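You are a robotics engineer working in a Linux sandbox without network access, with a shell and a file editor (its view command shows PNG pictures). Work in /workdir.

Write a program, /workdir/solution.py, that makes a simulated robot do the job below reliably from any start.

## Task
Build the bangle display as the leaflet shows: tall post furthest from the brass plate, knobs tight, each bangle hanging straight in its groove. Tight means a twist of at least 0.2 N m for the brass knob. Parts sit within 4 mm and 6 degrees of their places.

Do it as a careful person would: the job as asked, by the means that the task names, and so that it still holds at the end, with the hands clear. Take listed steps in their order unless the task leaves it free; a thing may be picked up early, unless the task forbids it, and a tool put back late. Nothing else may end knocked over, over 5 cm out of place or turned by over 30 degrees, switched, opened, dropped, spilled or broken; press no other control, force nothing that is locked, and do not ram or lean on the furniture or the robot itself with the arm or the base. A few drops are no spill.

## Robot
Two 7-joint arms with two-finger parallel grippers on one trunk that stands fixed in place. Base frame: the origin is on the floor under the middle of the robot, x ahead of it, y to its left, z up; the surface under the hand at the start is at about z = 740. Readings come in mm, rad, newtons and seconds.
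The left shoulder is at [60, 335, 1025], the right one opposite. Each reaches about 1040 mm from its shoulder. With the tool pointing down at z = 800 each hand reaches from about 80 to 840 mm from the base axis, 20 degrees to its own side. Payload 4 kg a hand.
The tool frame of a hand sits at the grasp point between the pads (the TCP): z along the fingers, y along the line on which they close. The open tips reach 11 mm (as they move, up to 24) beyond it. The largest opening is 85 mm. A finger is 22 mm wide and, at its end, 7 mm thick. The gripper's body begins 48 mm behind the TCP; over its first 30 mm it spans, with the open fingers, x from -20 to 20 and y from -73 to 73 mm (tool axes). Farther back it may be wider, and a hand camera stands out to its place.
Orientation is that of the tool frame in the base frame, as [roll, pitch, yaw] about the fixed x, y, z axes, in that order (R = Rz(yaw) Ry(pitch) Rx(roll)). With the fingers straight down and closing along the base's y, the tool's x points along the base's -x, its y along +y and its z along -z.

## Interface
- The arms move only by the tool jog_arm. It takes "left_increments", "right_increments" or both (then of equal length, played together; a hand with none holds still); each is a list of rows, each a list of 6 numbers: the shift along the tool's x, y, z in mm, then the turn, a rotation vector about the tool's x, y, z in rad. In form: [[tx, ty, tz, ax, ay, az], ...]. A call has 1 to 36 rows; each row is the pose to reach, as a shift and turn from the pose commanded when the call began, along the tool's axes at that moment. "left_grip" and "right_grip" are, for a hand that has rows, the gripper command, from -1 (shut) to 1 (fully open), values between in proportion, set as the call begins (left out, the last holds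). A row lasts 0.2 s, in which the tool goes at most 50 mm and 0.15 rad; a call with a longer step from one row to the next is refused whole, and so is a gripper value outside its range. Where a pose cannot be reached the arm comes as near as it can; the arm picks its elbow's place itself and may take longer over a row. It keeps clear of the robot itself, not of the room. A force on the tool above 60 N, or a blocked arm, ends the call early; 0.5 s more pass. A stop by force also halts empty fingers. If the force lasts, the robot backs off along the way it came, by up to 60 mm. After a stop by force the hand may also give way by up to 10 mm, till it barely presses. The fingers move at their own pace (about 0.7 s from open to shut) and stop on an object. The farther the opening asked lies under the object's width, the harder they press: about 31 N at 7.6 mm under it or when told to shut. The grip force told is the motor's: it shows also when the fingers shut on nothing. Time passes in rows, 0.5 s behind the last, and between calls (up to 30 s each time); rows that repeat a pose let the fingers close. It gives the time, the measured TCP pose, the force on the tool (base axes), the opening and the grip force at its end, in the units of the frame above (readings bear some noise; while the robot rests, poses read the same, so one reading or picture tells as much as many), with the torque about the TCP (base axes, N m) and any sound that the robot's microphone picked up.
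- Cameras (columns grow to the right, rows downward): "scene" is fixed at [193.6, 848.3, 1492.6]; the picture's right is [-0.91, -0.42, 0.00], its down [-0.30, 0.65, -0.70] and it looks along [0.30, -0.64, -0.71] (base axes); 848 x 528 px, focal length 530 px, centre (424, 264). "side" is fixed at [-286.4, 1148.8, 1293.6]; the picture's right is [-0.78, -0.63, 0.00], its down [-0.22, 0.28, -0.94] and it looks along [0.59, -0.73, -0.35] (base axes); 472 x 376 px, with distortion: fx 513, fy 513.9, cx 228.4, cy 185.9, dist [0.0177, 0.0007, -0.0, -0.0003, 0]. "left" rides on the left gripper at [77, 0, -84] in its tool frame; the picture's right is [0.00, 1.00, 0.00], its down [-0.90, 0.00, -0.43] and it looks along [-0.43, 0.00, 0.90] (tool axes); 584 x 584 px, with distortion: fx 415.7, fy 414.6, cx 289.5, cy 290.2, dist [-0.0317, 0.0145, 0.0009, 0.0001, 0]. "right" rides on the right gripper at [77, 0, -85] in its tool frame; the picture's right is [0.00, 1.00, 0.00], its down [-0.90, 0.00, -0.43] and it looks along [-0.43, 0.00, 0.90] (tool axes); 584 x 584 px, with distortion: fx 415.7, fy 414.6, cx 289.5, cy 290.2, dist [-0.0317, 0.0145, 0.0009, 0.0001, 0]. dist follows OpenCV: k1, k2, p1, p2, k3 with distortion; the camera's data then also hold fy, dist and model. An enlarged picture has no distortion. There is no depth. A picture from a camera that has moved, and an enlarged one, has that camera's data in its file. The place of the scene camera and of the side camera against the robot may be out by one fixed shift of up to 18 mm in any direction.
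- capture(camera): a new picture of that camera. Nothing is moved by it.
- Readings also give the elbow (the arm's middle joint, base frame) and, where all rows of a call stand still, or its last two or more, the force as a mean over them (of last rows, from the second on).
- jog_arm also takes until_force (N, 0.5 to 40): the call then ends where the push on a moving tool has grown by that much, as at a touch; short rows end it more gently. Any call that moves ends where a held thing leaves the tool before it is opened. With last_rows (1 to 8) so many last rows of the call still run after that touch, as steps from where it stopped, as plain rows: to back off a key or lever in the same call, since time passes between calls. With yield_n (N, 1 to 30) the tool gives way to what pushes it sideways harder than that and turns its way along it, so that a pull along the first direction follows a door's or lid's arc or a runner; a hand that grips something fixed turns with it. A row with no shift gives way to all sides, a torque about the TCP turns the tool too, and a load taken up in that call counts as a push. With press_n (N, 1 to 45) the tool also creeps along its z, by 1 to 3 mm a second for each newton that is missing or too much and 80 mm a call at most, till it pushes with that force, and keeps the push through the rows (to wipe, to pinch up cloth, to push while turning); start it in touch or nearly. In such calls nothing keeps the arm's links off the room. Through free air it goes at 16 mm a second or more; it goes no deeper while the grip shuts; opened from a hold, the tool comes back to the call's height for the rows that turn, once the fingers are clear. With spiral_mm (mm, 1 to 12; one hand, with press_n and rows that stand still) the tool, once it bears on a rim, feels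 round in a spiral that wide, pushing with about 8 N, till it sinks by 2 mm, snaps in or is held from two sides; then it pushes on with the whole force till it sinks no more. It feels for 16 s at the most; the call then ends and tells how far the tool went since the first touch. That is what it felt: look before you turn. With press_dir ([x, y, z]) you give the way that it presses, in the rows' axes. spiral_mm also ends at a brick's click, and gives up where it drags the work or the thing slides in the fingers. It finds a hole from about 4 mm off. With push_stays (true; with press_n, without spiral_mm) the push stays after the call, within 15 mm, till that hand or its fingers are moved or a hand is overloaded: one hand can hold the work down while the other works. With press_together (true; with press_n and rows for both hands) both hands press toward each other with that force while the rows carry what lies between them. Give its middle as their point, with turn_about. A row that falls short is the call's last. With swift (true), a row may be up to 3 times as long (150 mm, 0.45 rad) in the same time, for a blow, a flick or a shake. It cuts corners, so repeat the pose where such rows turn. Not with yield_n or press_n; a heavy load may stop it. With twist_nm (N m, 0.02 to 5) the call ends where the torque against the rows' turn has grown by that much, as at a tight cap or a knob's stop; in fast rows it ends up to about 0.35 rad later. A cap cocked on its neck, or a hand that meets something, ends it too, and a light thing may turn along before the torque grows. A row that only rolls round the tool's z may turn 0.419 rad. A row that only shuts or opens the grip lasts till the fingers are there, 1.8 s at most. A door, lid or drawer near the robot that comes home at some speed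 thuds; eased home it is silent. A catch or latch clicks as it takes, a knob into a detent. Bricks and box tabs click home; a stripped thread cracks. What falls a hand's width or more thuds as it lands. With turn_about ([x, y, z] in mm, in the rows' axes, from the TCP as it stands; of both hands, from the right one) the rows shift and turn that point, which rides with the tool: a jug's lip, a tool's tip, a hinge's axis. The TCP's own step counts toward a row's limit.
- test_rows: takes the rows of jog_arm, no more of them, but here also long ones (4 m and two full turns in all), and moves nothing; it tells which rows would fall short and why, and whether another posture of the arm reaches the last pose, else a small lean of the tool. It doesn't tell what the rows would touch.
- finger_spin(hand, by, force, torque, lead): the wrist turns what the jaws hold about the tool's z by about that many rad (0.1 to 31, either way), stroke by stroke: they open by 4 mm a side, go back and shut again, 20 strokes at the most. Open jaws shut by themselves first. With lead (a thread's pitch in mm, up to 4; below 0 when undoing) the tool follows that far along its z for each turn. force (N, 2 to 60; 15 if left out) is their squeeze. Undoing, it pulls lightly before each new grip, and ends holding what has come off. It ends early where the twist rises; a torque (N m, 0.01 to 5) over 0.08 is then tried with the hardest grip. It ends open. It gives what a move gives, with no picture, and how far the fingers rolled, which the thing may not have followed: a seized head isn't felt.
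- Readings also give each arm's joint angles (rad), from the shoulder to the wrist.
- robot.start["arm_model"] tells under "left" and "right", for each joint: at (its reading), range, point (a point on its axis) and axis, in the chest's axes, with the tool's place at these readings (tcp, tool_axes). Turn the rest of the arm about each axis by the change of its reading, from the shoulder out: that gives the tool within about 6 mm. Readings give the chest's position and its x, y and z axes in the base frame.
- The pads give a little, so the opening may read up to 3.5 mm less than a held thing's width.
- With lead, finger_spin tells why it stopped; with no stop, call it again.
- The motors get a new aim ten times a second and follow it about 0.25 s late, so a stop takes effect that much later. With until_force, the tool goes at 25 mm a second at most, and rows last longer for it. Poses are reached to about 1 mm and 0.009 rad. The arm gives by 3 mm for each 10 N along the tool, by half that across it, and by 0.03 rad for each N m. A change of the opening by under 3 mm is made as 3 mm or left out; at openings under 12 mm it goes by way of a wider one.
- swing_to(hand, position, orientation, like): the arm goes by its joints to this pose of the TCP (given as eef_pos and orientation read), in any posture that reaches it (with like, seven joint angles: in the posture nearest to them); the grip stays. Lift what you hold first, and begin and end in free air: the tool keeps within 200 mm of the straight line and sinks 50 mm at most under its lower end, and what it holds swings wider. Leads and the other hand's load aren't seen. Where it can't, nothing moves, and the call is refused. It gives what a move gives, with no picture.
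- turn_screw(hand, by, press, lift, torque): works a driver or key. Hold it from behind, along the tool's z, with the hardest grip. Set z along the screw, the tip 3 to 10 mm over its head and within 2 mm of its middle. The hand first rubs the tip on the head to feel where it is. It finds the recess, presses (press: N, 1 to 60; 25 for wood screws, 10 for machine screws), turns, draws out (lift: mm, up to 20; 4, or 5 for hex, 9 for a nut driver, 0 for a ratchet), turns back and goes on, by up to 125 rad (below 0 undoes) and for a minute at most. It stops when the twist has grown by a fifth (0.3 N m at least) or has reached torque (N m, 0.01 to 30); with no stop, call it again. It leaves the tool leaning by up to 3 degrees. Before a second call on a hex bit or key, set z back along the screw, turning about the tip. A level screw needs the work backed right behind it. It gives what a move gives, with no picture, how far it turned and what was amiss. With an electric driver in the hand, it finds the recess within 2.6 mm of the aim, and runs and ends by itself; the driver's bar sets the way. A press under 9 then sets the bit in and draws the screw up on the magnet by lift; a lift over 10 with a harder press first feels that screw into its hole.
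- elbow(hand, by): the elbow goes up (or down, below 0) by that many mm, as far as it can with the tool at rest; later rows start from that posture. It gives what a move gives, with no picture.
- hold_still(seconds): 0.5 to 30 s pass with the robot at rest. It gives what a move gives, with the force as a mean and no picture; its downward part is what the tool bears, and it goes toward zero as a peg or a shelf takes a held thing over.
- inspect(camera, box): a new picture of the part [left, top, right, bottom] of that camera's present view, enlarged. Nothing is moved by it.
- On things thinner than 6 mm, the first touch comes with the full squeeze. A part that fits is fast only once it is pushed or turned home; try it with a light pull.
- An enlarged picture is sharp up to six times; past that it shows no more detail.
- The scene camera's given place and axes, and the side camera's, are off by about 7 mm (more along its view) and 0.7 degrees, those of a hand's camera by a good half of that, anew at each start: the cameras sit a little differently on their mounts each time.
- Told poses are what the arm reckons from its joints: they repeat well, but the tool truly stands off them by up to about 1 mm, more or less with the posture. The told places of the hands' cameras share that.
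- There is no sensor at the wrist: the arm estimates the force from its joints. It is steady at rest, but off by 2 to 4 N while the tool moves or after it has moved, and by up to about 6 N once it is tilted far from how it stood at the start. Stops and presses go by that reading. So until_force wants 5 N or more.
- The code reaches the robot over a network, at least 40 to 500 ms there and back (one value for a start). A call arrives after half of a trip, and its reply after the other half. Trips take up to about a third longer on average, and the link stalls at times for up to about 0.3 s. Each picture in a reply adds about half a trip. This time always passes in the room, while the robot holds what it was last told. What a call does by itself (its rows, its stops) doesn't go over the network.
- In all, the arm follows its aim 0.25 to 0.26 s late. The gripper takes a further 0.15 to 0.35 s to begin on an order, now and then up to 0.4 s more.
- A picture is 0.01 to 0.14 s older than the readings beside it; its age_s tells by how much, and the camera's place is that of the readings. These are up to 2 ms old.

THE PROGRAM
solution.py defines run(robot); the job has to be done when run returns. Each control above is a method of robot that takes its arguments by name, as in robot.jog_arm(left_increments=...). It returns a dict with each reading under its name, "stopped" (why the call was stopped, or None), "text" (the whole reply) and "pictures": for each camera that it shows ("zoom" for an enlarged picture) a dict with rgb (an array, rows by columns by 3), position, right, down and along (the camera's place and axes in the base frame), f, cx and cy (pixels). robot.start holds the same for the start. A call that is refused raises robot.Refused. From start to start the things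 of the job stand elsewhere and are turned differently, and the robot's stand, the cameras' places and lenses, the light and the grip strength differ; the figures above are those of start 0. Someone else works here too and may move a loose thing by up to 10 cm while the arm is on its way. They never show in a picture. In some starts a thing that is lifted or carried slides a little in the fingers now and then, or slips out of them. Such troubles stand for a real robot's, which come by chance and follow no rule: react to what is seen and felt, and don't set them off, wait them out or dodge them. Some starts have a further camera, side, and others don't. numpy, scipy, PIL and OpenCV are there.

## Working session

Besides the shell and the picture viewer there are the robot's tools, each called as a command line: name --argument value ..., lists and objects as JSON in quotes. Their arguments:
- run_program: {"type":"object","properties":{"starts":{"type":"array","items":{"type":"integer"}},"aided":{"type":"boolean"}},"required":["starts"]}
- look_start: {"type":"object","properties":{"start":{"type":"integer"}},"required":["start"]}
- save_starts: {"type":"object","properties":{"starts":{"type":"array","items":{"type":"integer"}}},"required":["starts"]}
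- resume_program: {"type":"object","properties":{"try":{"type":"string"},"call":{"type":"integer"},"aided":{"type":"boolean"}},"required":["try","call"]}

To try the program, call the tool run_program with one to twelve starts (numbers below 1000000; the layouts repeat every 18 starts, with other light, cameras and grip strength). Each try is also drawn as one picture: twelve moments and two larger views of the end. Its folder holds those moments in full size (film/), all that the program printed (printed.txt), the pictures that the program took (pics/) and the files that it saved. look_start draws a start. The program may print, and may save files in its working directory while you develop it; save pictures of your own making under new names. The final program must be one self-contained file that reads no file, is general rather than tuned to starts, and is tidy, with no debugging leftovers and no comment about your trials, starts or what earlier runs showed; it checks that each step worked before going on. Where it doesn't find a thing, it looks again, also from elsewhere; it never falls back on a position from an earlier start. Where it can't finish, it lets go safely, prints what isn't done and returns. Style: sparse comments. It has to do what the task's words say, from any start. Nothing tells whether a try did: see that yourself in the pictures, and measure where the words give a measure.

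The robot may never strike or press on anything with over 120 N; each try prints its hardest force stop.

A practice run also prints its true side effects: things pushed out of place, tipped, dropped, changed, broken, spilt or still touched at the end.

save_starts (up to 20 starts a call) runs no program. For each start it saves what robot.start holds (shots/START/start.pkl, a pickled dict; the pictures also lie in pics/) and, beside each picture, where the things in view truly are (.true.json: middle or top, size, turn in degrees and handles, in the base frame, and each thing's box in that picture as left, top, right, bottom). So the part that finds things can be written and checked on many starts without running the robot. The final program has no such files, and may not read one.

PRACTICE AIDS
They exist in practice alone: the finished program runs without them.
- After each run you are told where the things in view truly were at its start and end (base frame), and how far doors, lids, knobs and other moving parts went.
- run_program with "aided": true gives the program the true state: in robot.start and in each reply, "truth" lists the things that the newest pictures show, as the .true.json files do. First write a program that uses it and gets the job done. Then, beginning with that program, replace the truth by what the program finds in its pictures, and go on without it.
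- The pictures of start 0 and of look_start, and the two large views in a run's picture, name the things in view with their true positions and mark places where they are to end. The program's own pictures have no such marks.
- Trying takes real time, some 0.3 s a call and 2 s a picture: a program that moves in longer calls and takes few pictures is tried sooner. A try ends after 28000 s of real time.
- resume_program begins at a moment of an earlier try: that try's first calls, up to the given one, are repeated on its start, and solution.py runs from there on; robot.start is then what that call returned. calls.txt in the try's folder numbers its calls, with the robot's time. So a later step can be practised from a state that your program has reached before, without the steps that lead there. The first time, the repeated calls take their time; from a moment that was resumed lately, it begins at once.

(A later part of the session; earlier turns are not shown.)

```bash
cd /workdir && cat src/a_base.py src/b_see.py
```

```text
"""Builds the bangle display with the left arm, guided by that hand's camera. Lengths are in mm."""
from collections import namedtuple

import cv2
import numpy as np
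from scipy.linalg import eigh
from scipy.ndimage import gaussian_filter1d
from scipy.optimize import least_squares, minimize
from scipy.spatial.distance import cdist
from scipy.spatial.transform import Rotation

TABLE_Z = 740.0
TRAY_TOP = 6.0
PLINTH = (260.0, 160.0, 30.0)
SOCKET_Y, SOCKET_WIDTH, SOCKET_DEPTH = 48.0, 20.7, 21.0
RACK_TOP, RACK_FLOOR = 30.0, 10.0
POST_WIDTH, TENON_WIDTH, TENON_LENGTH, STUD_LENGTH = 20.0, 14.0, 35.0, 11.0
HUB = (40.0, 40.0, 36.0)
BAR_END, BAR_RADIUS, GROOVE_RADIUS = 130.0, 18.0, 15.0
GROOVES = (45.0, 78.0, 111.0)
KNOB_RADIUS, KNURL, KNOB_HEIGHT = 13.0, 10.0, 21.5
RING_RADIUS, BEAD_RADIUS = 35.0, 5.0
RING_STAND, BOX_TOP = 46.0, 35.0
RING_SAG = 15.0

# The leaflet: the side of the plinth (the brass plate is at -y) and the bangles from the hub outward.
Tier = namedtuple('Tier', 'name length side colours')
TIERS = (Tier('short', 110.0, -1, ('green', 'blue', 'purple')),
         Tier('tall', 200.0, 1, ('red', 'orange', 'yellow')))

X, Y, Z = np.eye(3)
DOWN = np.diag([-1.0, 1.0, -1.0])
CAMERA_AT, CAMERA_PITCH = np.array([77.0, 0.0, -84.0]), 25.45
rad = np.radians


def rot(vector):
    return cv2.Rodrigues(np.asarray(vector, float))[0]


def rotvec(matrix):
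    return Rotation.from_matrix(matrix).as_rotvec()


def frame(place=(0, 0, 0), axes=np.eye(3)):
    pose = np.eye(4)
    pose[:3, :3], pose[:3, 3] = axes, place
    return pose


def apply(pose, points):
    return np.asarray(points, float) @ pose[:3, :3].T + pose[:3, 3]


def inverse(pose):
    return frame(-pose[:3, 3] @ pose[:3, :3], pose[:3, :3].T)


def nudged(pose, step):
    """The pose after a shift and a turn (degrees) along its own axes."""
    return pose @ frame(step[:3], rot(rad(step[3:])))


def shifted(pose, by):
    return frame(pose[:3, 3] + by, pose[:3, :3])


def at_height(pose, z):
    return shifted(pose, Z * (z - pose[2, 3]))


def flat(place, yaw):
    return frame(place, rot(Z * rad(yaw)))


def heading(vector):
    return np.degrees(np.arctan2(vector[1], vector[0]))


def unit(vectors):
    return vectors / np.maximum(np.linalg.norm(vectors, axis=-1, keepdims=True), 1e-9)


def apart(a, b):
    return np.linalg.norm(a[:3, 3] - b[:3, 3])


def angle(a, b):
    return np.degrees(np.arccos(np.clip(unit(a) @ unit(b), -1, 1)))


def ramp(value, zero, one):
    return np.clip((value - zero) / (one - zero), 0, 1)


def grid(xs, ys, zs):
    return np.stack(np.meshgrid(xs, ys, zs), -1).reshape(-1, 3).astype(float)


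def circle(radius, z, count=24):
    turn = np.linspace(0, 2 * np.pi, count, endpoint=False)
    return np.c_[radius * np.cos(turn), radius * np.sin(turn), np.full(count, float(z))]


def square(width, z, y=0.0):
    return np.array([[-1, -1, 0], [1, -1, 0], [1, 1, 0], [-1, 1, 0]]) * width / 2 + (0, y, z)


def block(length, width, low, high):
    return grid((-length / 2, length / 2), (-width / 2, width / 2), (low, high))


# ---------------------------------------------------------------- pictures

# Hue, its tolerance, and the saturations at which a colour begins and is sure.
TINTS = {'red': (2, 7, .5, .62), 'orange': (20, 6, .68, .76), 'yellow': (46, 10, .62, .72),
         'green': (115, 22, .32, .42), 'blue': (222, 20, .3, .45), 'purple': (280, 22, .3, .42),
         'brass': (43, 11, .48, .6)}


def finger_hulls(opening):
    """Convex pieces of the gripper that its own camera sees, in the tool frame."""
    tip = np.interp(opening, (29, 51, 85), (24.5, 21.5, 13))
    gap = opening / 2 + 0.3
    hulls = [grid((-20, 20), (-40, 40), (-62, -56))]
    for side in (-1, 1):
        pad = np.vstack([grid((-12, 12), (gap, gap + 9), [tip]), grid((-12, 12), (gap, gap + 15), (tip - 8, tip - 60))])
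        link = np.vstack([grid((-14, 14), (gap + 3, gap + 32), (tip - 38, tip - 60)), grid((-14, 14), (35, 76), (-62, -75))])
        hulls += [pad * (1, side, 1), link * (1, side, 1)]
    return hulls


class View:
    """One picture with its camera; `mount` corrects the told place of the camera on the hand."""

    def __init__(self, picture, tool, opening, mount):
        self.rgb = np.asarray(picture['rgb'])[..., :3].astype(np.float32)
        u, _, vt = np.linalg.svd(np.c_[picture['right'], picture['down'], picture['along']])
        self.told = frame(picture['position'], u @ vt)
        self.focal = np.array([picture['f'], picture.get('fy', picture['f'])], float)
        self.middle = np.array([picture['cx'], picture['cy']], float)
        self.lens = np.array(picture.get('dist', np.zeros(5)), float)
        self.tool = tool
        self.materials = {}
        smooth = cv2.GaussianBlur(self.rgb, (0, 0), 0.7)
        tint = (smooth[..., :2] - smooth[..., 1:]) / (smooth.sum(2, keepdims=True) + 90)
        self.layers = np.dstack([self.rgb.mean(2), 420 * tint]).astype(np.float32)
        self.remount(mount)
        self.mask = np.ones(self.rgb.shape[:2], np.uint8)
        self.hide(tool, finger_hulls(opening), 1)

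    def remount(self, mount):
        self.pose = nudged(self.told, mount)
        self.eye = self.pose[:3, 3]

    def project(self, points):
        local = (np.asarray(points, float) - self.eye) @ self.pose[:3, :3]
        depth = np.maximum(local[..., 2], 5.0)
        x, y = local[..., 0] / depth, local[..., 1] / depth
        k1, k2, p1, p2, k3 = self.lens
        r = np.minimum(x * x + y * y, 1.5)
        gain = 1 + r * (k1 + r * (k2 + r * k3))
        bent = np.stack([x * gain + 2 * p1 * x * y + p2 * (r + 2 * x * x),
                         y * gain + p1 * (r + 2 * y * y) + 2 * p2 * x * y], -1)
        return bent * self.focal + self.middle

    def scale(self, points):
        """Pixels per mm."""
        return self.focal[0] / np.maximum((points - self.eye) @ self.pose[:3, 2], 5.0)

    def hide(self, pose, hulls, margin=3):
        for hull in hulls:
            corners = cv2.convexHull(self.project(apply(pose, hull)).clip(-2e4, 2e4).round().astype(np.int32))
            cv2.fillConvexPoly(self.mask, corners, 0)
            cv2.polylines(self.mask, [corners], True, 0, 2 * margin)

    def without(self, pose, hulls, margin=3):
        """A copy in which what these solids cover is left out."""
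        other = object.__new__(View)
        other.__dict__.update(self.__dict__, mask=self.mask.copy())
        other.hide(pose, hulls, margin)
        return other

    def sees(self, pixels, border=4):
        size = np.array(self.mask.shape[::-1])
        index = pixels.round().clip(0, size - 1).astype(int)
        inside = ((pixels > border) & (pixels < size - 1 - border)).all(-1)
        return inside & (self.mask[index[..., 1], index[..., 0]] > 0)

    def material(self, name):
        """How much each pixel looks like this material, from 0 to 1."""
        if name not in self.materials:
            smooth = cv2.GaussianBlur(self.rgb, (0, 0), 0.8) / 255
            hue, sat, val = cv2.split(cv2.cvtColor(smooth, cv2.COLOR_RGB2HSV))
            hue = (hue + 40) % 360 - 40
            if name == 'wood':
                like = (ramp(hue, 6, 12) * ramp(hue, 40, 34) * ramp(sat, .22, .35) * ramp(sat, .8, .72)
                        * np.maximum(ramp(hue, 30, 27), ramp(val, .62, .48)))
            elif name == 'velvet':
                like = ramp(sat, .36, .24) * ramp(val, .45, .65) * np.maximum(ramp(abs(hue - 40), 45, 30), ramp(sat, .1, .05))
            elif name == 'dark':
                like = ramp(val, .38, .2)
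            else:
                middle, spread, weak, strong = TINTS[name]
                like = ramp(abs(hue - middle), 1.5 * spread, spread) * ramp(sat, weak, strong) * ramp(val, .06, .14)
                if name == 'brass':
                    like *= ramp(val, .35, .5)
            self.materials[name] = like.astype(np.float32)
        return self.materials[name]

    def sample(self, name, points, unseen=0.0):
        pixels = self.project(points).astype(np.float32)
        rows = pixels.reshape(-1, pixels.shape[-2], 2)
        like = cv2.remap(self.material(name), rows[..., 0], rows[..., 1], cv2.INTER_LINEAR).reshape(pixels.shape[:-1])
        return np.where(self.sees(pixels, 1), like, unseen)

    def contrast(self, pixels, normals):
        """How plainly an edge crosses these normals at these pixels, from 0 to 1."""
        if 'slopes' not in self.materials:
            smooth = cv2.GaussianBlur(self.layers, (0, 0), 1.0)
            du, dv = (cv2.Sobel(smooth, -1, k, 1 - k, scale=0.125) for k in (1, 0))
            self.materials['slopes'] = np.dstack([(du * du).sum(2), 2 * (du * dv).sum(2), (dv * dv).sum(2)])
        pixels = pixels.astype(np.float32)
        tensor = cv2.remap(self.materials['slopes'], pixels[..., 0], pixels[..., 1], cv2.INTER_LINEAR)
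        u, v = normals.T.astype(np.float32)
        across = (tensor * np.c_[u * u, u * v, v * v]).sum(2)
        return np.maximum(2 * across - tensor[..., 0] - tensor[..., 2], 0) / (across + 40)

    def edges(self, points, tangents, reach):
        """The strongest edge across each outline point: its pixel, the normal, the offset and the strength."""
        start = self.project(points)
        along = unit(self.project(points + 0.2 * tangents) - start)
        normal = np.c_[-along[:, 1], along[:, 0]]
        steps = np.arange(-reach - 2, reach + 2.01, 0.5)
        spots = (start[:, None, None] + steps[None, :, None, None] * normal[:, None, None]
                 + np.arange(-2, 3)[None, None, :, None] * along[:, None, None]).astype(np.float32)
        spots = spots.reshape(len(start), -1, 2)
        profile = cv2.remap(self.layers, spots[..., 0], spots[..., 1], cv2.INTER_LINEAR, borderMode=cv2.BORDER_REPLICATE)
        profile = profile.reshape(len(start), len(steps), 5, 3).mean(2)
        slope = np.linalg.norm(gaussian_filter1d(profile, 1.6, axis=1, order=1), axis=2)
        usable = self.sees(start[:, None] + steps[None, :, None] * normal[:, None], 1)
        best = (slope * usable * (1 - 0.3 * (steps / (reach + 2)) ** 2))[:, 4:-4].argmax(1) + 4
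        before, peak, after = (slope[np.arange(len(start)), best + k] for k in (-1, 0, 1))
        offset = steps[best] + 0.5 * np.clip(0.5 * (before - after) / np.minimum(before - 2 * peak + after, -1e-6), -1, 1)
        return start + offset[:, None] * normal, normal, offset, peak


# ---------------------------------------------------------------- shapes of the parts

def along_path(corners, spacing, closed=True):
    """Points and tangents along a polygon, keeping a little off its sharp corners."""
    corners = np.asarray(corners, float)
    if closed:
        corners = np.vstack([corners, corners[:1]])
    lengths = np.linalg.norm(np.diff(corners, axis=0), axis=1)
    ends = np.cumsum(lengths)
    count = max(4, int(ends[-1] / spacing))
    marks = (np.arange(count) + 0.5) * ends[-1] / count
    index = np.searchsorted(ends, marks)
    left = ends[index] - marks
    tangents = unit(corners[index + 1] - corners[index])
    keep = (lengths[index] < 3 * spacing) | (np.minimum(left, lengths[index] - left) > 0.5 * spacing)
    return np.hstack([corners[index + 1] - tangents * left[:, None], tangents])[keep]


def silhouette(view, pose, hulls, spacing):
    """The outline of a union of convex solids, as rows of point and tangent in their frame."""
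    pixels = [view.project(apply(pose, hull)).astype(np.float32) for hull in hulls]
    order = [cv2.convexHull(p, returnPoints=False).ravel() for p in pixels]
    rows = []
    for i, hull in enumerate(hulls):
        path = along_path(hull[order[i]], spacing[i])
        spots = view.project(apply(pose, path[:, :3]))
        free = [all(cv2.pointPolygonTest(pixels[k][order[k]], tuple(spot), True) < -1.5
                    for k in range(len(hulls)) if k != i) for spot in spots.tolist()]
        rows.append(path[free])
    return np.vstack(rows)


def balls(centres, radius):
    return np.c_[centres, np.broadcast_to(radius, len(centres))]


def turns(axis, degrees):
    return [frame(axes=rot(axis * rad(d))) for d in degrees]


class Pads:
    """The free edges of the wide open pads, in the tool frame."""

    def outline(self, view, pose):
        return np.vstack([along_path(np.array(edge) * (1, side, 1), 2, closed=False) for side in (-1, 1)
                          for edge in ([(-7, 42.5, 11), (7, 42.5, 11)], [(-10.6, 42.5, 6), (-10.6, 42.5, -22)])])


class Plinth:
    """Its frame is in the middle of its top, x along its length."""
    hulls = [block(*PLINTH[:2], -PLINTH[2], 0)]
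    marks = [('wood', grid(np.linspace(-120, 120, 9), (-70, -35, 0, 35, 70), [0]), 1.0),
             ('wood', along_path(square(2, 0) * (152, 102, 0), 25)[:, :3], -1.0),
             ('dark', grid((-4, 4), (-52, -44, 44, 52), [0]), 0.1)]

    def outline(self, view, pose):
        sockets = [along_path(square(SOCKET_WIDTH, 0, side * SOCKET_Y), 3.5) for side in (-1, 1)]
        return np.vstack([silhouette(view, pose, self.hulls, [7])] + sockets)


class Socket:
    def outline(self, view, pose):
        return along_path(square(SOCKET_WIDTH, 0), 1.0)


# Every part that is handled has: hulls (what it hides), balls (the room it takes), marks (its materials),
# likes (turns that leave it as it is), held (its pose in the tool frame), and the jaws' width on it,
# their opening round it, how far they reach over it, and from how far it is looked at.

class Post:
    """Its frame is in the middle of its foot."""
    likes = turns(Z, range(0, 360, 90))
    width, opening, overlap, spare, standoff, lift = TENON_WIDTH, 36.0, 44.0, 8.0, 66.0, 45.0
    kind, sure = 'post', 0.45

    def __init__(self, length):
        self.length = length
        neck = length + TENON_LENGTH
        self.top = neck + STUD_LENGTH
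        self.held = frame((0, 0, length + 26), DOWN)
        self.stud = np.vstack([circle(2.9, neck + 2, 12), circle(2.9, self.top - 0.5, 12)])
        tenon = np.vstack([block(TENON_WIDTH, TENON_WIDTH, length, neck - 2), square(TENON_WIDTH - 2, neck)])
        self.hulls = [block(POST_WIDTH, POST_WIDTH, 0, length), tenon, self.stud]
        levels = np.arange(12, self.top, 12)
        self.balls = balls(grid([0], [0], levels), np.interp(levels, (length - 10, length, neck), (13, 10, 6)))
        levels = np.linspace(SOCKET_DEPTH + 5, length, 7)
        self.marks = [('wood', grid([0], [0], np.r_[levels, neck - 12]), 1.0),
                      ('wood', np.vstack([circle(24, z, 6) for z in levels[::2]]), -0.6),
                      ('wood', grid([0], [0], (self.top + 12, self.top + 24)), -0.2),
                      ('brass', grid([0], [0], (self.top - 5, self.top - 1)), 0.35)]

    def outline(self, view, pose):
        body = block(POST_WIDTH, POST_WIDTH, SOCKET_DEPTH - 0.5, self.length)
        return np.vstack([silhouette(view, pose, [body, self.hulls[1]], [4, 1.5]), silhouette(view, pose, [self.stud], [1.5])])

    def locate(self, view, guess):
        return fit_edges([view], self, guess, (4, 4, 1, 0.2, 0.2, 1.5))
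< truncated lines 345-366 >
....0, 30.0, 15.0, 110.0, 60.0
    kind, rests, yaws, cell, plain, sure = 'bar', TABLE_Z + TRAY_TOP + BAR_RADIUS, np.arange(0, 180, 4.0), 4.0, 1.4, 0.45
    held = frame((0, 0, 12.5), DOWN)
    profile = np.array([(HUB[0] / 2, BAR_RADIUS)]
                       + [step for g in GROOVES for step in ((g - 9, BAR_RADIUS), (g, GROOVE_RADIUS), (g + 9, BAR_RADIUS))]
                       + [(BAR_END - 3, BAR_RADIUS), (BAR_END, BAR_RADIUS - 3)])
    hub = block(*HUB[:2], -HUB[2] / 2, HUB[2] / 2)
    hulls = [hub] + [np.vstack([circle(BAR_RADIUS, x, 16) for x in ends])[:, ::-1]
                     for ends in ((HUB[0] / 2, BAR_END), (-HUB[0] / 2, -BAR_END))]
    balls = np.vstack([balls(grid(np.arange(-117, 118, 13), [0], [0]), 18.5), balls(block(22, 22, -9, 9), 11)])
    marks = [('wood', np.delete(grid((-14, 0, 14), (-14, 0, 14), [18]), 4, 0), 1.0),
             ('dark', grid([0], [0], [18]), 0.15),
             ('velvet', grid(np.r_[-120:-25:15, 30:125:15], (-7, 7), [10]), 1.0),
             ('velvet', grid(np.r_[-120:-25:30, 30:125:30], (-27, 27), [0]), -0.3),
             ('wood', grid((-34, 34), (-8, 8), [10]), -0.5)]

    def outline(self, view, pose):
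        eye = apply(inverse(pose), view.eye)
        facing, distance = np.arctan2(eye[2], eye[1]), np.hypot(eye[1], eye[2])
        xs = np.arange(HUB[0] / 2 + 4.5, BAR_END - 4, 2.0)
        radii = np.interp(xs, *self.profile.T)
        slopes = (np.interp(xs + 0.1, *self.profile.T) - radii) / 0.1
        rows = []
        for side in (-1, 1):
            spread = np.arccos(np.clip((radii + slopes * (side * eye[0] - xs)) / distance, -1, 1))
            for turn in (facing - spread, facing + spread):
                out = np.c_[np.zeros(len(xs)), np.cos(turn), np.sin(turn)]
                points = side * xs[:, None] * X + radii[:, None] * out
                rows.append(np.hstack([points, unit(side * X + slopes[:, None] * out)])[abs(side * eye[0] - xs) < 1.4 * distance])
            cap = np.vstack([circle(r, side * x) for x, r in self.profile[-3:]])[:, ::-1]
            end = silhouette(view, pose, [cap], [2])
            rows.append(end[side * end[:, 0] > BAR_END - 3.5])
        rows = np.vstack(rows)
        rows = rows[view.without(pose, [self.hub]).sees(view.project(apply(pose, rows[:, :3])))]
        return np.vstack([rows, along_path(square(HUB[0], HUB[2] / 2), 2), along_path(square(TENON_WIDTH + 0.7, HUB[2] / 2), 1.5)])

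    def locate(self, view, guess):
        return fit_edges([view], self, guess, (4, 4, 3, 3, 1, 2))

    spot = locate

    def in_hand(self, view, guess, doubt=1.0):
        grip = apply(inverse(guess), view.tool[:3, 3])
        return fit_edges([view], self, guess, doubt * np.array([3, 0.3, 2, 0.3, 2.5, 0.3]), pivot=grip)


class Knob:
    """Its frame is in the middle of its underside."""
    likes = turns(Z, range(0, 360, 15))
    width, opening, overlap, spare, standoff, lift = 25.0, 38.0, 20.0, 3.0, 60.0, 35.0
    kind, rests, yaws, cell, plain, sure = 'knob', TABLE_Z + RACK_TOP, (0,), 2.0, 0.6, 0.45
    held = frame((0, 0, 26), DOWN)
    hulls = [np.vstack([circle(KNOB_RADIUS, 0, 32)] + [circle(KNOB_RADIUS * np.cos(a), KNURL + (KNOB_HEIGHT - KNURL) * np.sin(a), 32)
                                                       for a in np.linspace(0, 1.5, 7)])]
    balls = balls([(0, 0, 9)], 14)
    marks = [('brass', np.vstack([circle(6, 12, 8), circle(10, 12, 12)]), 1.0), ('brass', circle(21, 10, 16), -1.0)]

    def outline(self, view, pose):
        return silhouette(view, pose, self.hulls, [1.2])

    def locate(self, view, guess):
        return fit_edges([view], self, guess, (4, 4, 0.4, 0.1, 0.1, 0.01))

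    spot = locate

    def in_hand(self, view, guess, doubt=1.0):
        return fit_edges([view], self, guess, doubt * np.array([2.5, 0.3, 0.7, 0.1, 0.5, 0.01]))


class Ring:
    """A bangle; its frame is in its middle, x along its axis."""
    likes = [flip @ turn for flip in turns(Z, (0, 180)) for turn in turns(X, range(0, 360, 5))]
    width, opening, overlap, spare, standoff, lift = 2 * BEAD_RADIUS, 20.0, 13.0, 2.0, 50.0, 90.0
    rests, yaws, cell, plain, sure = TABLE_Z + RING_STAND, np.arange(0, 180, 6.0), 3.0, 0.55, 0.68
    held = frame((0, 0, 53), np.c_[Y, X, -Z])
    line = circle(RING_RADIUS, 0, 60)[:, ::-1]
    hulls = [np.vstack([circle(RING_RADIUS + BEAD_RADIUS * np.cos(a) - 0.15, BEAD_RADIUS * np.sin(a), 60)
                        for a in np.linspace(-np.pi / 2, np.pi / 2, 11)])[:, ::-1]]
    balls = balls(line[::3], 6)

    def __init__(self, colour):
        self.colour, self.kind = colour, f'{colour} bangle'
        arc = self.line[::3][self.line[::3, 2] > -1]
        self.marks = [(colour, arc, 1.0), (colour, np.vstack([arc + 13 * X, arc - 13 * X]), -1.0),
                      (colour, grid([0], (-52, 52), [0]), -0.3)]

    def outline(self, view, pose):
        """Seen edge-on, the two ends of the row of beads."""
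        rows = silhouette(view, pose, self.hulls, [0.5])
        return rows[abs(rows[:, 3]) > 0.6]

    def spot(self, view, guess):
        return fit_ring([view], self.colour, guess, (3, 5, 0, 0, 1.5, 4), floor=TABLE_Z + BOX_TOP)

    def locate(self, view, guess):
        rough = fit_ring([view], self.colour, guess, (3, 3, 0, 0, 1, 2))
        ends = fit_edges([view], self, rough.pose, (0.2, 2.5, 0.3, 0.01, 0.01, 0.01))
        return Fit(ends.pose if ends.quality > 0.5 else rough.pose, rough.quality)

    def in_hand(self, view, guess, doubt=1.0):
        rough = fit_ring([view], self.colour, guess, (0.7, 4 * doubt, 0, 0, 0, 0.7))
        ends = fit_edges([view], self, rough.pose, (0.3, 3 * doubt, 0.7 * doubt, 0.01, 0.01, 0.01))
        return Fit(ends.pose if ends.quality > 0.5 else rough.pose, rough.quality)


# ---------------------------------------------------------------- finding parts

Fit = namedtuple('Fit', 'pose quality')
FAINT = 0.8


def search(views, marks, z, around, reach, yaws=(0,), cell=3.0, count=4):
    """The best level poses of a part at height z, by the materials that the pictures show at its marks."""
    pad = int(max(np.hypot(*points[:, :2].T).max() for _, points, _ in marks) / cell) + 2
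    nx, ny = (2 * int(r / cell) + 1 for r in np.broadcast_to(reach, 2))
    xs, ys = (around[k] + cell * (np.arange(n + 2 * pad) - pad - n // 2) for k, n in enumerate((nx, ny)))
    plane = np.stack(np.meshgrid(xs, ys, [0.0], indexing='ij'), -1)[:, :, 0]
    maps = {}
    scores = np.zeros((len(yaws), nx, ny), np.float32)
    for name, points, weight in marks:
        for score, yaw in zip(scores, yaws):
            for x, y, height in points @ rot(Z * rad(yaw)).T:
                key = name, round(height)
                if key not in maps:
                    seen = np.array([v.sample(name, plane + Z * (z + height), np.nan) for v in views])
                    known = ~np.isnan(seen)
                    maps[key] = ((np.nansum(seen, 0) + 0.003) / (known.sum(0) + 0.01)).astype(np.float32)
                i, j = pad + round(x / cell), pad + round(y / cell)
                score += weight / len(points) * maps[key][i:i + nx, j:j + ny]
    best, found = scores.max(0), []
    gap = int(20 / cell)
    for _ in range(count):
        i, j = np.unravel_index(best.argmax(), best.shape)
        found.append(Fit(flat((xs[pad + i], ys[pad + j], z), yaws[scores[:, i, j].argmax()]), float(best[i, j])))
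        best[max(i - gap, 0):i + gap + 1, max(j - gap, 0):j + gap + 1] = -9
    return found


def matches(view, part, pose, reach):
    rows = part.outline(view, pose)
    rows = rows[view.sees(view.project(apply(pose, rows[:, :3])))]
    if not len(rows):
        return np.zeros((0, 3)), np.zeros((0, 2)), np.zeros((0, 2)), np.zeros(0), np.zeros(0)
    return (rows[:, :3],) + view.edges(apply(pose, rows[:, :3]), rows[:, 3:] @ pose[:3, :3].T, reach)


def snap(views, part, posed):
    """The step that puts most of the outline on edges, tried over the three directions that move it most."""
    tracks = []
    for view in views:
        points, _, normals, _, _ = matches(view, part, posed(np.zeros(6)), 1)
        if len(points):
            every = 1 + len(points) // 150
            points, normals = points[::every], normals[::every]
            pixels = view.project(apply(posed(np.zeros(6)), points))
            moves = np.array([view.project(apply(posed(0.1 * d), points)) - pixels for d in np.eye(6)]) * 10
            tracks.append((view, pixels, normals, moves))
    if not tracks:
        return np.zeros(6)
    across = np.hstack([(moves * normals).sum(2) for _, _, normals, moves in tracks])
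    sizes, directions = np.linalg.eigh(across @ across.T / across.shape[1])
    counts = np.minimum(np.sqrt(np.maximum(sizes[3:], 0)) * 1.7, (5, 14, 22)).astype(int)
    steps = grid(*(np.arange(-n, n + 1) * 2 / max(n, 1) for n in counts)) @ directions[:, 3:].T
    score = sum(view.contrast(pixels + np.tensordot(steps, moves, 1), normals).sum(1) for view, pixels, normals, moves in tracks)
    return steps[(score * (1 - 0.012 * (steps ** 2).sum(1))).argmax()]


def fit_edges(views, part, guess, doubt, pivot=(0, 0, 0), reaches=(6, 4, 3, 2)):
    """Draws a part's outline onto the edges in the pictures.

    `doubt` is how far the guess may be off, along and about its own axes through `pivot`. The quality
    is the share of the outline that lies on edges, taken in the direction that is worst supported.
    """
    doubt = np.asarray(doubt, float)
    start, back = guess @ frame(pivot), frame(-np.asarray(pivot, float))

    def posed(step):
        return nudged(start, step * doubt) @ back

    def misses(step):
        pose = posed(step)
        return np.concatenate([((view.project(apply(pose, points)) - pixels) * normals).sum(1)
                               for view, (points, pixels, normals, _, _) in zip(views, found)])

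    step = snap(views, part, posed)
    for reach in list(reaches) + [5]:
        found = [matches(view, part, posed(step), reach) for view in views]
        strong = np.concatenate([f[4] for f in found]) > FAINT
        if strong.sum() < 12:
            return Fit(guess, 0.0)
        miss = misses(step)
        slopes = np.array([(misses(step + 0.01 * d) - miss) / 0.01 for d in np.eye(6)]).T
        change = np.zeros(6)
        for width in np.geomspace(reach, max(reach / 5, 0.5), 8):
            weights = 0.3 * strong / (width ** 2 + (miss + slopes @ change) ** 2)
            change = -np.linalg.solve(slopes.T * weights @ slopes + np.eye(6), slopes.T * weights @ miss + step)
        previous, step = step, step + change
    scales = np.concatenate([view.scale(apply(guess, f[0])) for view, f in zip(views, found)])
    good = strong & (abs(miss) < np.clip(0.6 * scales, 1.3, 2.5))
    support = eigh(slopes[good].T @ slopes[good] + 30 * np.eye(6), slopes.T @ slopes + 30 * np.eye(6), eigvals_only=True)
    return Fit(posed(previous), float(min(good.mean(), 0.5 * (good.mean() + support[0]))))


def fit_ring(views, colour, guess, doubt, floor=-np.inf):
    """Lays a drawn bangle over the pixels of its colour; the quality is how well the two agree."""
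    doubt = np.asarray(doubt, float)
    free = np.flatnonzero(doubt)
    gains = [np.where(view.mask > 0, view.material(colour) - 0.45, 0).astype(np.float32) for view in views]

    def posed(values):
        step = np.zeros(6)
        step[free] = values * doubt[free]
        return nudged(guess, step)

    def cover(pose):
        points = apply(pose, Ring.line)
        points = points[points[:, 2] > floor]
        gain = area = 0.0
        for view, gains_here in zip(views, gains):
            pixels, radii = view.project(points), 0.88 * BEAD_RADIUS * view.scale(points)
            low = np.maximum((pixels - radii[:, None]).min(0) - 2, 0).astype(int)
            high = np.minimum((pixels + radii[:, None]).max(0) + 3, view.mask.shape[::-1]).astype(int)
            if (high <= low).any():
                continue
            drawn = np.zeros((high - low)[::-1], np.uint8)
            for (u, v), radius in zip(((pixels - low) * 16).astype(int).tolist(), (radii * 16 - 8).astype(int).tolist()):
                cv2.circle(drawn, (u, v), max(radius, 1), 255, -1, cv2.LINE_AA, 4)
            window = np.s_[low[1]:high[1], low[0]:high[0]]
            size = 255 * view.scale(guess[:3, 3]) ** 2
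            gain += float((drawn * gains_here[window]).sum()) / size
            area += float((drawn * view.mask[window]).sum()) / size
        return gain, area

    values = np.zeros(len(free))
    for size in (0.7, 0.2):
        simplex = values + size * np.vstack([np.zeros(len(free)), np.eye(len(free))])
        values = minimize(lambda v: 3 * v @ v - cover(posed(v))[0], values, method='Nelder-Mead',
                          options=dict(initial_simplex=simplex, xatol=0.02, fatol=0.3, maxfev=200)).x
    gain, area = cover(posed(values))
    return Fit(posed(values), 0.45 + gain / area if area > 150 else 0.0)


def plate_shows(view, plinth):
    """How much yellower the middle of the plinth's front is than its ends."""
    if apply(inverse(plinth), view.eye)[1] > -PLINTH[1] / 2 - 60:
        return 0.0
    tones = []
    for xs in (np.arange(-40, 41, 4), np.r_[-110:-65:4, 70:111:4]):
        pixels = view.project(apply(plinth, grid(xs, [-PLINTH[1] / 2], (-18, -15, -12))))
        pixels = pixels[view.sees(pixels)].round().astype(int)
        if len(pixels) < 20:
            return 0.0
        red, green, blue = np.median(view.rgb[pixels[:, 1], pixels[:, 0]], axis=0) + 4
        tones.append(green * green / (red * blue))
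    return float(np.log(tones[0] / tones[1]))


def calibrate(views, plinth):
    """The camera's mounting error and the plinth's pose, from views of it and of the wide open pads."""
    doubt = np.array([5, 5, 8, 1, 1, 1, 30, 30, 0.4, 0.02, 0.02, 10])
    state = np.zeros(12)
    part, pads = Plinth(), Pads()
    unmasked = [view.without(view.tool, []) for view in views]
    for view in unmasked:
        view.mask[:] = 1

    def sightings(state):
        for view in views + unmasked:
            view.remount(state[:6])
        return [(view, part, nudged(plinth, state[6:])) for view in views] + [(view, pads, view.tool) for view in unmasked]

    def misses(state):
        miss = np.concatenate([((view.project(apply(pose, points)) - pixels) * normals).sum(1)[strength > FAINT]
                               for (view, _, pose), (points, pixels, normals, _, strength) in zip(sightings(state), found)])
        return np.r_[np.sign(miss) * width * np.sqrt(np.log1p((miss / width) ** 2)), 2 * state / doubt]

    for turn, reach in enumerate((16, 12, 8, 5, 8, 4, 2)):
        found = [matches(*seen, reach) for seen in sightings(state)[:None if turn > 3 else len(views)]]
        width = max(reach / 4, 0.7)
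        state = least_squares(misses, state, x_scale=doubt).x
    quality = min(np.mean(abs(matches(*seen, 4)[3]) < 1.3) for seen in sightings(state)[:len(views)])
    return state[:6], Fit(nudged(plinth, state[6:]), quality)
```

```bash
cd /workdir && cat src/c_arm.py
```

```text
# ---------------------------------------------------------------- the arm

class Trouble(Exception):
    """A step that did not work out."""


class Dropped(Trouble):
    """The hand has lost what it held."""


def hand_pose(place, yaw, lean=0.0):
    """Fingers down. At yaw 0 the camera is on the robot's side; a lean takes the wrist away from that side."""
    return frame(place, rot(Z * rad(yaw)) @ rot(Y * rad(lean)) @ DOWN)


def backed(tool, distance):
    return tool @ frame((0, 0, -distance))


def hand_balls(opening):
    tip = np.interp(opening, (29, 51, 85), (24, 21, 11))
    gap = opening / 2
    finger = np.vstack([balls(grid((-7, 0, 7), [gap + 4], [tip - 4]), 4), balls(grid((-5, 5), [gap + 6.5], tip - np.r_[13, 24, 35]), 7),
                        [(0, gap + 19, tip - 50, 14), (0, gap / 2 + 40, -50, 14), (0, 55, -72, 16)]])
    body = [(0, 0, -72, 25), (0, 0, -105, 40), (0, 0, -150, 45), (0, 0, -200, 46), (0, 0, -250, 46), (0, 0, -300, 50),
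            (84, 0, -104, 21), (56, 0, -112, 20), (-44, 0, -106, 22), (58, -25, -160, 27), (58, 25, -160, 27)]
    return np.vstack([finger, finger * (1, -1, 1, 1), body])


def posture(start, hand, angles):
    """The tool's pose and the joints' places at these joint angles."""
    model = start['arm_model'][hand]
    link = frame(start['chest position'], np.array(start['chest axes']).T)
    places = []
    for point, axis, home, value in zip(np.array(model['point']), np.array(model['axis']), model['at'], angles):
        places.append(apply(link, point))
        turn = rot(unit(axis) * (value - home))
        link = link @ frame(point - turn @ point, turn)
    return link @ frame(model['tcp'], np.array(model['tool_axes']).T), places


class Arm:
    """The left arm. `aim` follows the commanded pose, since the rows of a move count from it."""

    def __init__(self, robot):
        self.robot = robot
        self.state = dict(robot.start)
        self.aim = self.pose
        self.mount = np.zeros(6)
        self.holding = None
        tool, joints = posture(robot.start, 'left', np.zeros(7))
        self.shoulder = joints[1]
        self.links = np.linalg.norm(np.diff([joints[1], joints[3], joints[5], tool[:3, 3]], axis=0), axis=1)

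    @property
    def pose(self):
        return frame(self.state['left_eef_pos'], Rotation.from_euler('xyz', self.state['left_orientation']).as_matrix())

    @property
    def opening(self):
        return self.state['left_opening']

    def call(self, control, **arguments):
        try:
            reply = getattr(self.robot, control)(**arguments)
        except self.robot.Refused as refusal:
            raise Trouble(f'{control} was refused: {refusal}')
        self.state.update(reply)
        if reply.get('stopped'):
            self.aim = self.pose
        if self.holding and self.opening < self.holding - 5:
            self.holding = None
            raise Dropped('it slipped out of the fingers')
        return reply

    def elbow_for(self, tool, spare=10):
        """Where the elbow is at its highest for this pose, or None if the pose is out of reach."""
        upper, fore, hand = self.links
        wrist = apply(tool, (0, 0, -hand))
        span = np.linalg.norm(wrist - self.shoulder)
        if not 260 + spare < span < upper + fore - spare:
            return None
        out = (wrist - self.shoulder) / span
        along = (upper ** 2 - fore ** 2 + span ** 2) / (2 * span)
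        elbow = self.shoulder + along * out + np.sqrt(upper ** 2 - along ** 2) * unit(Z - out[2] * out)
        return elbow if angle(wrist - elbow, tool[:3, 2]) < 116 - spare / 3 else None

    def bend(self, tool):
        """How far the wrist is from straight, where its joints would wind up."""
        return angle(apply(tool, (0, 0, -self.links[2])) - self.elbow_for(tool), tool[:3, 2])

    def split(self, tool):
        """The wrist's roll, counted from its stop, the yaw that it gives, and the lean that is left."""
        _, _, z, w = Rotation.from_matrix(tool[:3, :3] @ DOWN).as_quat()
        bearing = heading(tool[:3, 3] - self.shoulder)
        roll = (np.degrees(2 * np.arctan2(z, w)) - bearing) % 360
        return roll, bearing + roll, rotvec(rot(-Z * rad(bearing + roll)) @ tool[:3, :3] @ DOWN)

    def reaches(self, *tools):
        return all(self.elbow_for(tool) is not None and 18 < self.split(tool)[0] < 342 for tool in tools)

    def within_reach(self, tool):
        """The pose with the wrist leaned as far as is needed to bring it into reach."""
        axis = unit(np.cross(Z, tool[:3, 3] - self.shoulder))
        for lean in sorted(range(-45, 46, 3), key=abs):
            leaned = frame(tool[:3, 3], rot(axis * rad(lean)) @ tool[:3, :3])
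            if self.elbow_for(leaned, 20 if lean else 10) is not None:
                return leaned
        return tool

    def line(self, start, goal, pace, turn=0.13):
        """Poses on the straight way, eased at both ends; the wrist never rolls through its stop."""
        (_, yaw, lean), (_, last_yaw, last_lean) = self.split(start), self.split(goal)
        count = np.ceil(max(apart(start, goal) / pace, (rad(abs(last_yaw - yaw)) + np.linalg.norm(last_lean - lean)) / turn, 1))
        shares = np.arange(1, count + 1) / count if count < 3 or pace < 10 else np.r_[np.arange(0.5, count), count] / count
        return [frame(start[:3, 3] + t * (goal[:3, 3] - start[:3, 3]),
                      rot(Z * rad(yaw + t * (last_yaw - yaw))) @ rot(lean + t * (last_lean - lean)) @ DOWN) for t in shares]

    def move(self, *goals, pace=45.0, opening=None, **options):
        """Straight moves from goal to goal; tells why they were stopped, if they were."""
        path = []
        for start, goal in zip((self.aim,) + goals, goals):
            path += self.line(start, goal, pace) + [goal] * (not options)
        if opening is not None:
            options['left_grip'] = opening / 42.5 - 1
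        while path:
            rows = []
            while path and len(rows) < 36 and (not rows or np.linalg.norm(rows[-1][3:]) < 2.6):
                last = path.pop(0)
                step = inverse(self.aim) @ last
                rows.append(np.r_[step[:3, 3], rotvec(step[:3, :3])].tolist())
            self.aim = last
            stopped = self.call('jog_arm', left_increments=rows, **options).get('stopped')
            if stopped:
                return stopped
        return None

    def travel(self, *goals, **options):
        """A move through free air, which has to arrive."""
        for _ in range(2):
            stopped = self.move(*goals, **options)
            if stopped:
                self.rest()
                raise Trouble(f'the arm was stopped: {stopped}')
            off = inverse(self.aim) @ self.pose
            if np.linalg.norm(off[:3, 3]) < 2 and np.linalg.norm(rotvec(off[:3, :3])) < 0.015:
                return
            self.aim, goals = self.pose, goals[-1:]
        if apart(self.pose, goals[-1]) > 8:
            raise Trouble('the arm fell short of its goal')

    def align(self, goal, point=(0, 0, 0), within=0.5):
        """Brings a point that rides with the tool to where this pose would have it."""
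        for _ in range(4):
            error = apply(goal, point) - apply(self.pose, point)
            if np.linalg.norm(error * (1, 1, 0.4)) < within:
                return
            self.move(shifted(self.aim, error))

    def feel(self, *shifts, pace=5.0, force=7):
        """Shifts that end at a touch; tells whether there was one."""
        return bool(self.move(*(shifted(self.aim, by) for by in np.cumsum(shifts, axis=0)), pace=pace, until_force=force))

    def rest(self, rows=2, **options):
        return self.call('jog_arm', left_increments=[[0.0] * 6] * rows, **options)

    def press(self, force, **options):
        self.rest(4, press_n=force, **options)
        self.aim = self.pose

    def roll(self, by, sink=0.0):
        count = int(np.ceil(abs(by) / 0.41))
        rows = [[0, 0, sink * k / count, 0, 0, by * k / count] for k in range(1, count + 1)]
        self.aim = self.aim @ frame((0, 0, sink), rot(Z * by))
        return self.call('jog_arm', left_increments=rows).get('stopped')

    def grip(self, opening):
        self.holding = None
        self.rest(1, left_grip=opening / 42.5 - 1)

    def raise_elbow(self):
        best = self.elbow_for(self.pose)
        if best is not None and best[2] - self.state['left_elbow'][2] > 40:
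            self.call('elbow', hand='left', by=float(best[2] - self.state['left_elbow'][2]))

    def wound_up(self):
        return max(abs(self.state['left_joint angles'][joint]) for joint in (2, 4)) > 2.0

    def swing(self, hand, tool, angles):
        self.call('swing_to', hand=hand, position=tool[:3, 3].tolist(), like=angles,
                  orientation=Rotation.from_matrix(tool[:3, :3]).as_euler('xyz').tolist())

    def unwind(self, tool):
        """Swings to a pose in free air, with the elbow up and the forearm untwisted."""
        angles = [-rad(heading(tool[:3, 3] - self.shoulder)), 0.3, 0.0, 1.4, 0.0, 1.4, rad(180 - self.split(tool)[0])]
        self.swing('left', tool, angles)
        self.aim = self.pose

    def look(self):
        picture = self.call('capture', camera='left')['pictures']['left']
        return View(picture, self.pose, self.opening, self.mount)

    def zoom(self, view, points):
        """An enlarged picture round these points of the present view."""
        pixels = view.project(points)
        half = max(49, np.ptp(pixels, axis=0).max() / 2 + 12)
        middle = np.clip((pixels.min(0) + pixels.max(0)) / 2, half, np.array(view.mask.shape[::-1]) - half)
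        box = np.r_[middle - half, middle + half].round().astype(int).tolist()
        return View(self.call('inspect', camera='left', box=box)['pictures']['zoom'], self.pose, self.opening, self.mount)

    def park_other(self):
        """Folds the right arm up, out of the way."""
        angles = [0.0, -0.6, 0.0, 1.2, 0.0, 1.5, float(self.state['right_joint angles'][6])]
        self.swing('right', posture(self.robot.start, 'right', angles)[0], angles)
```

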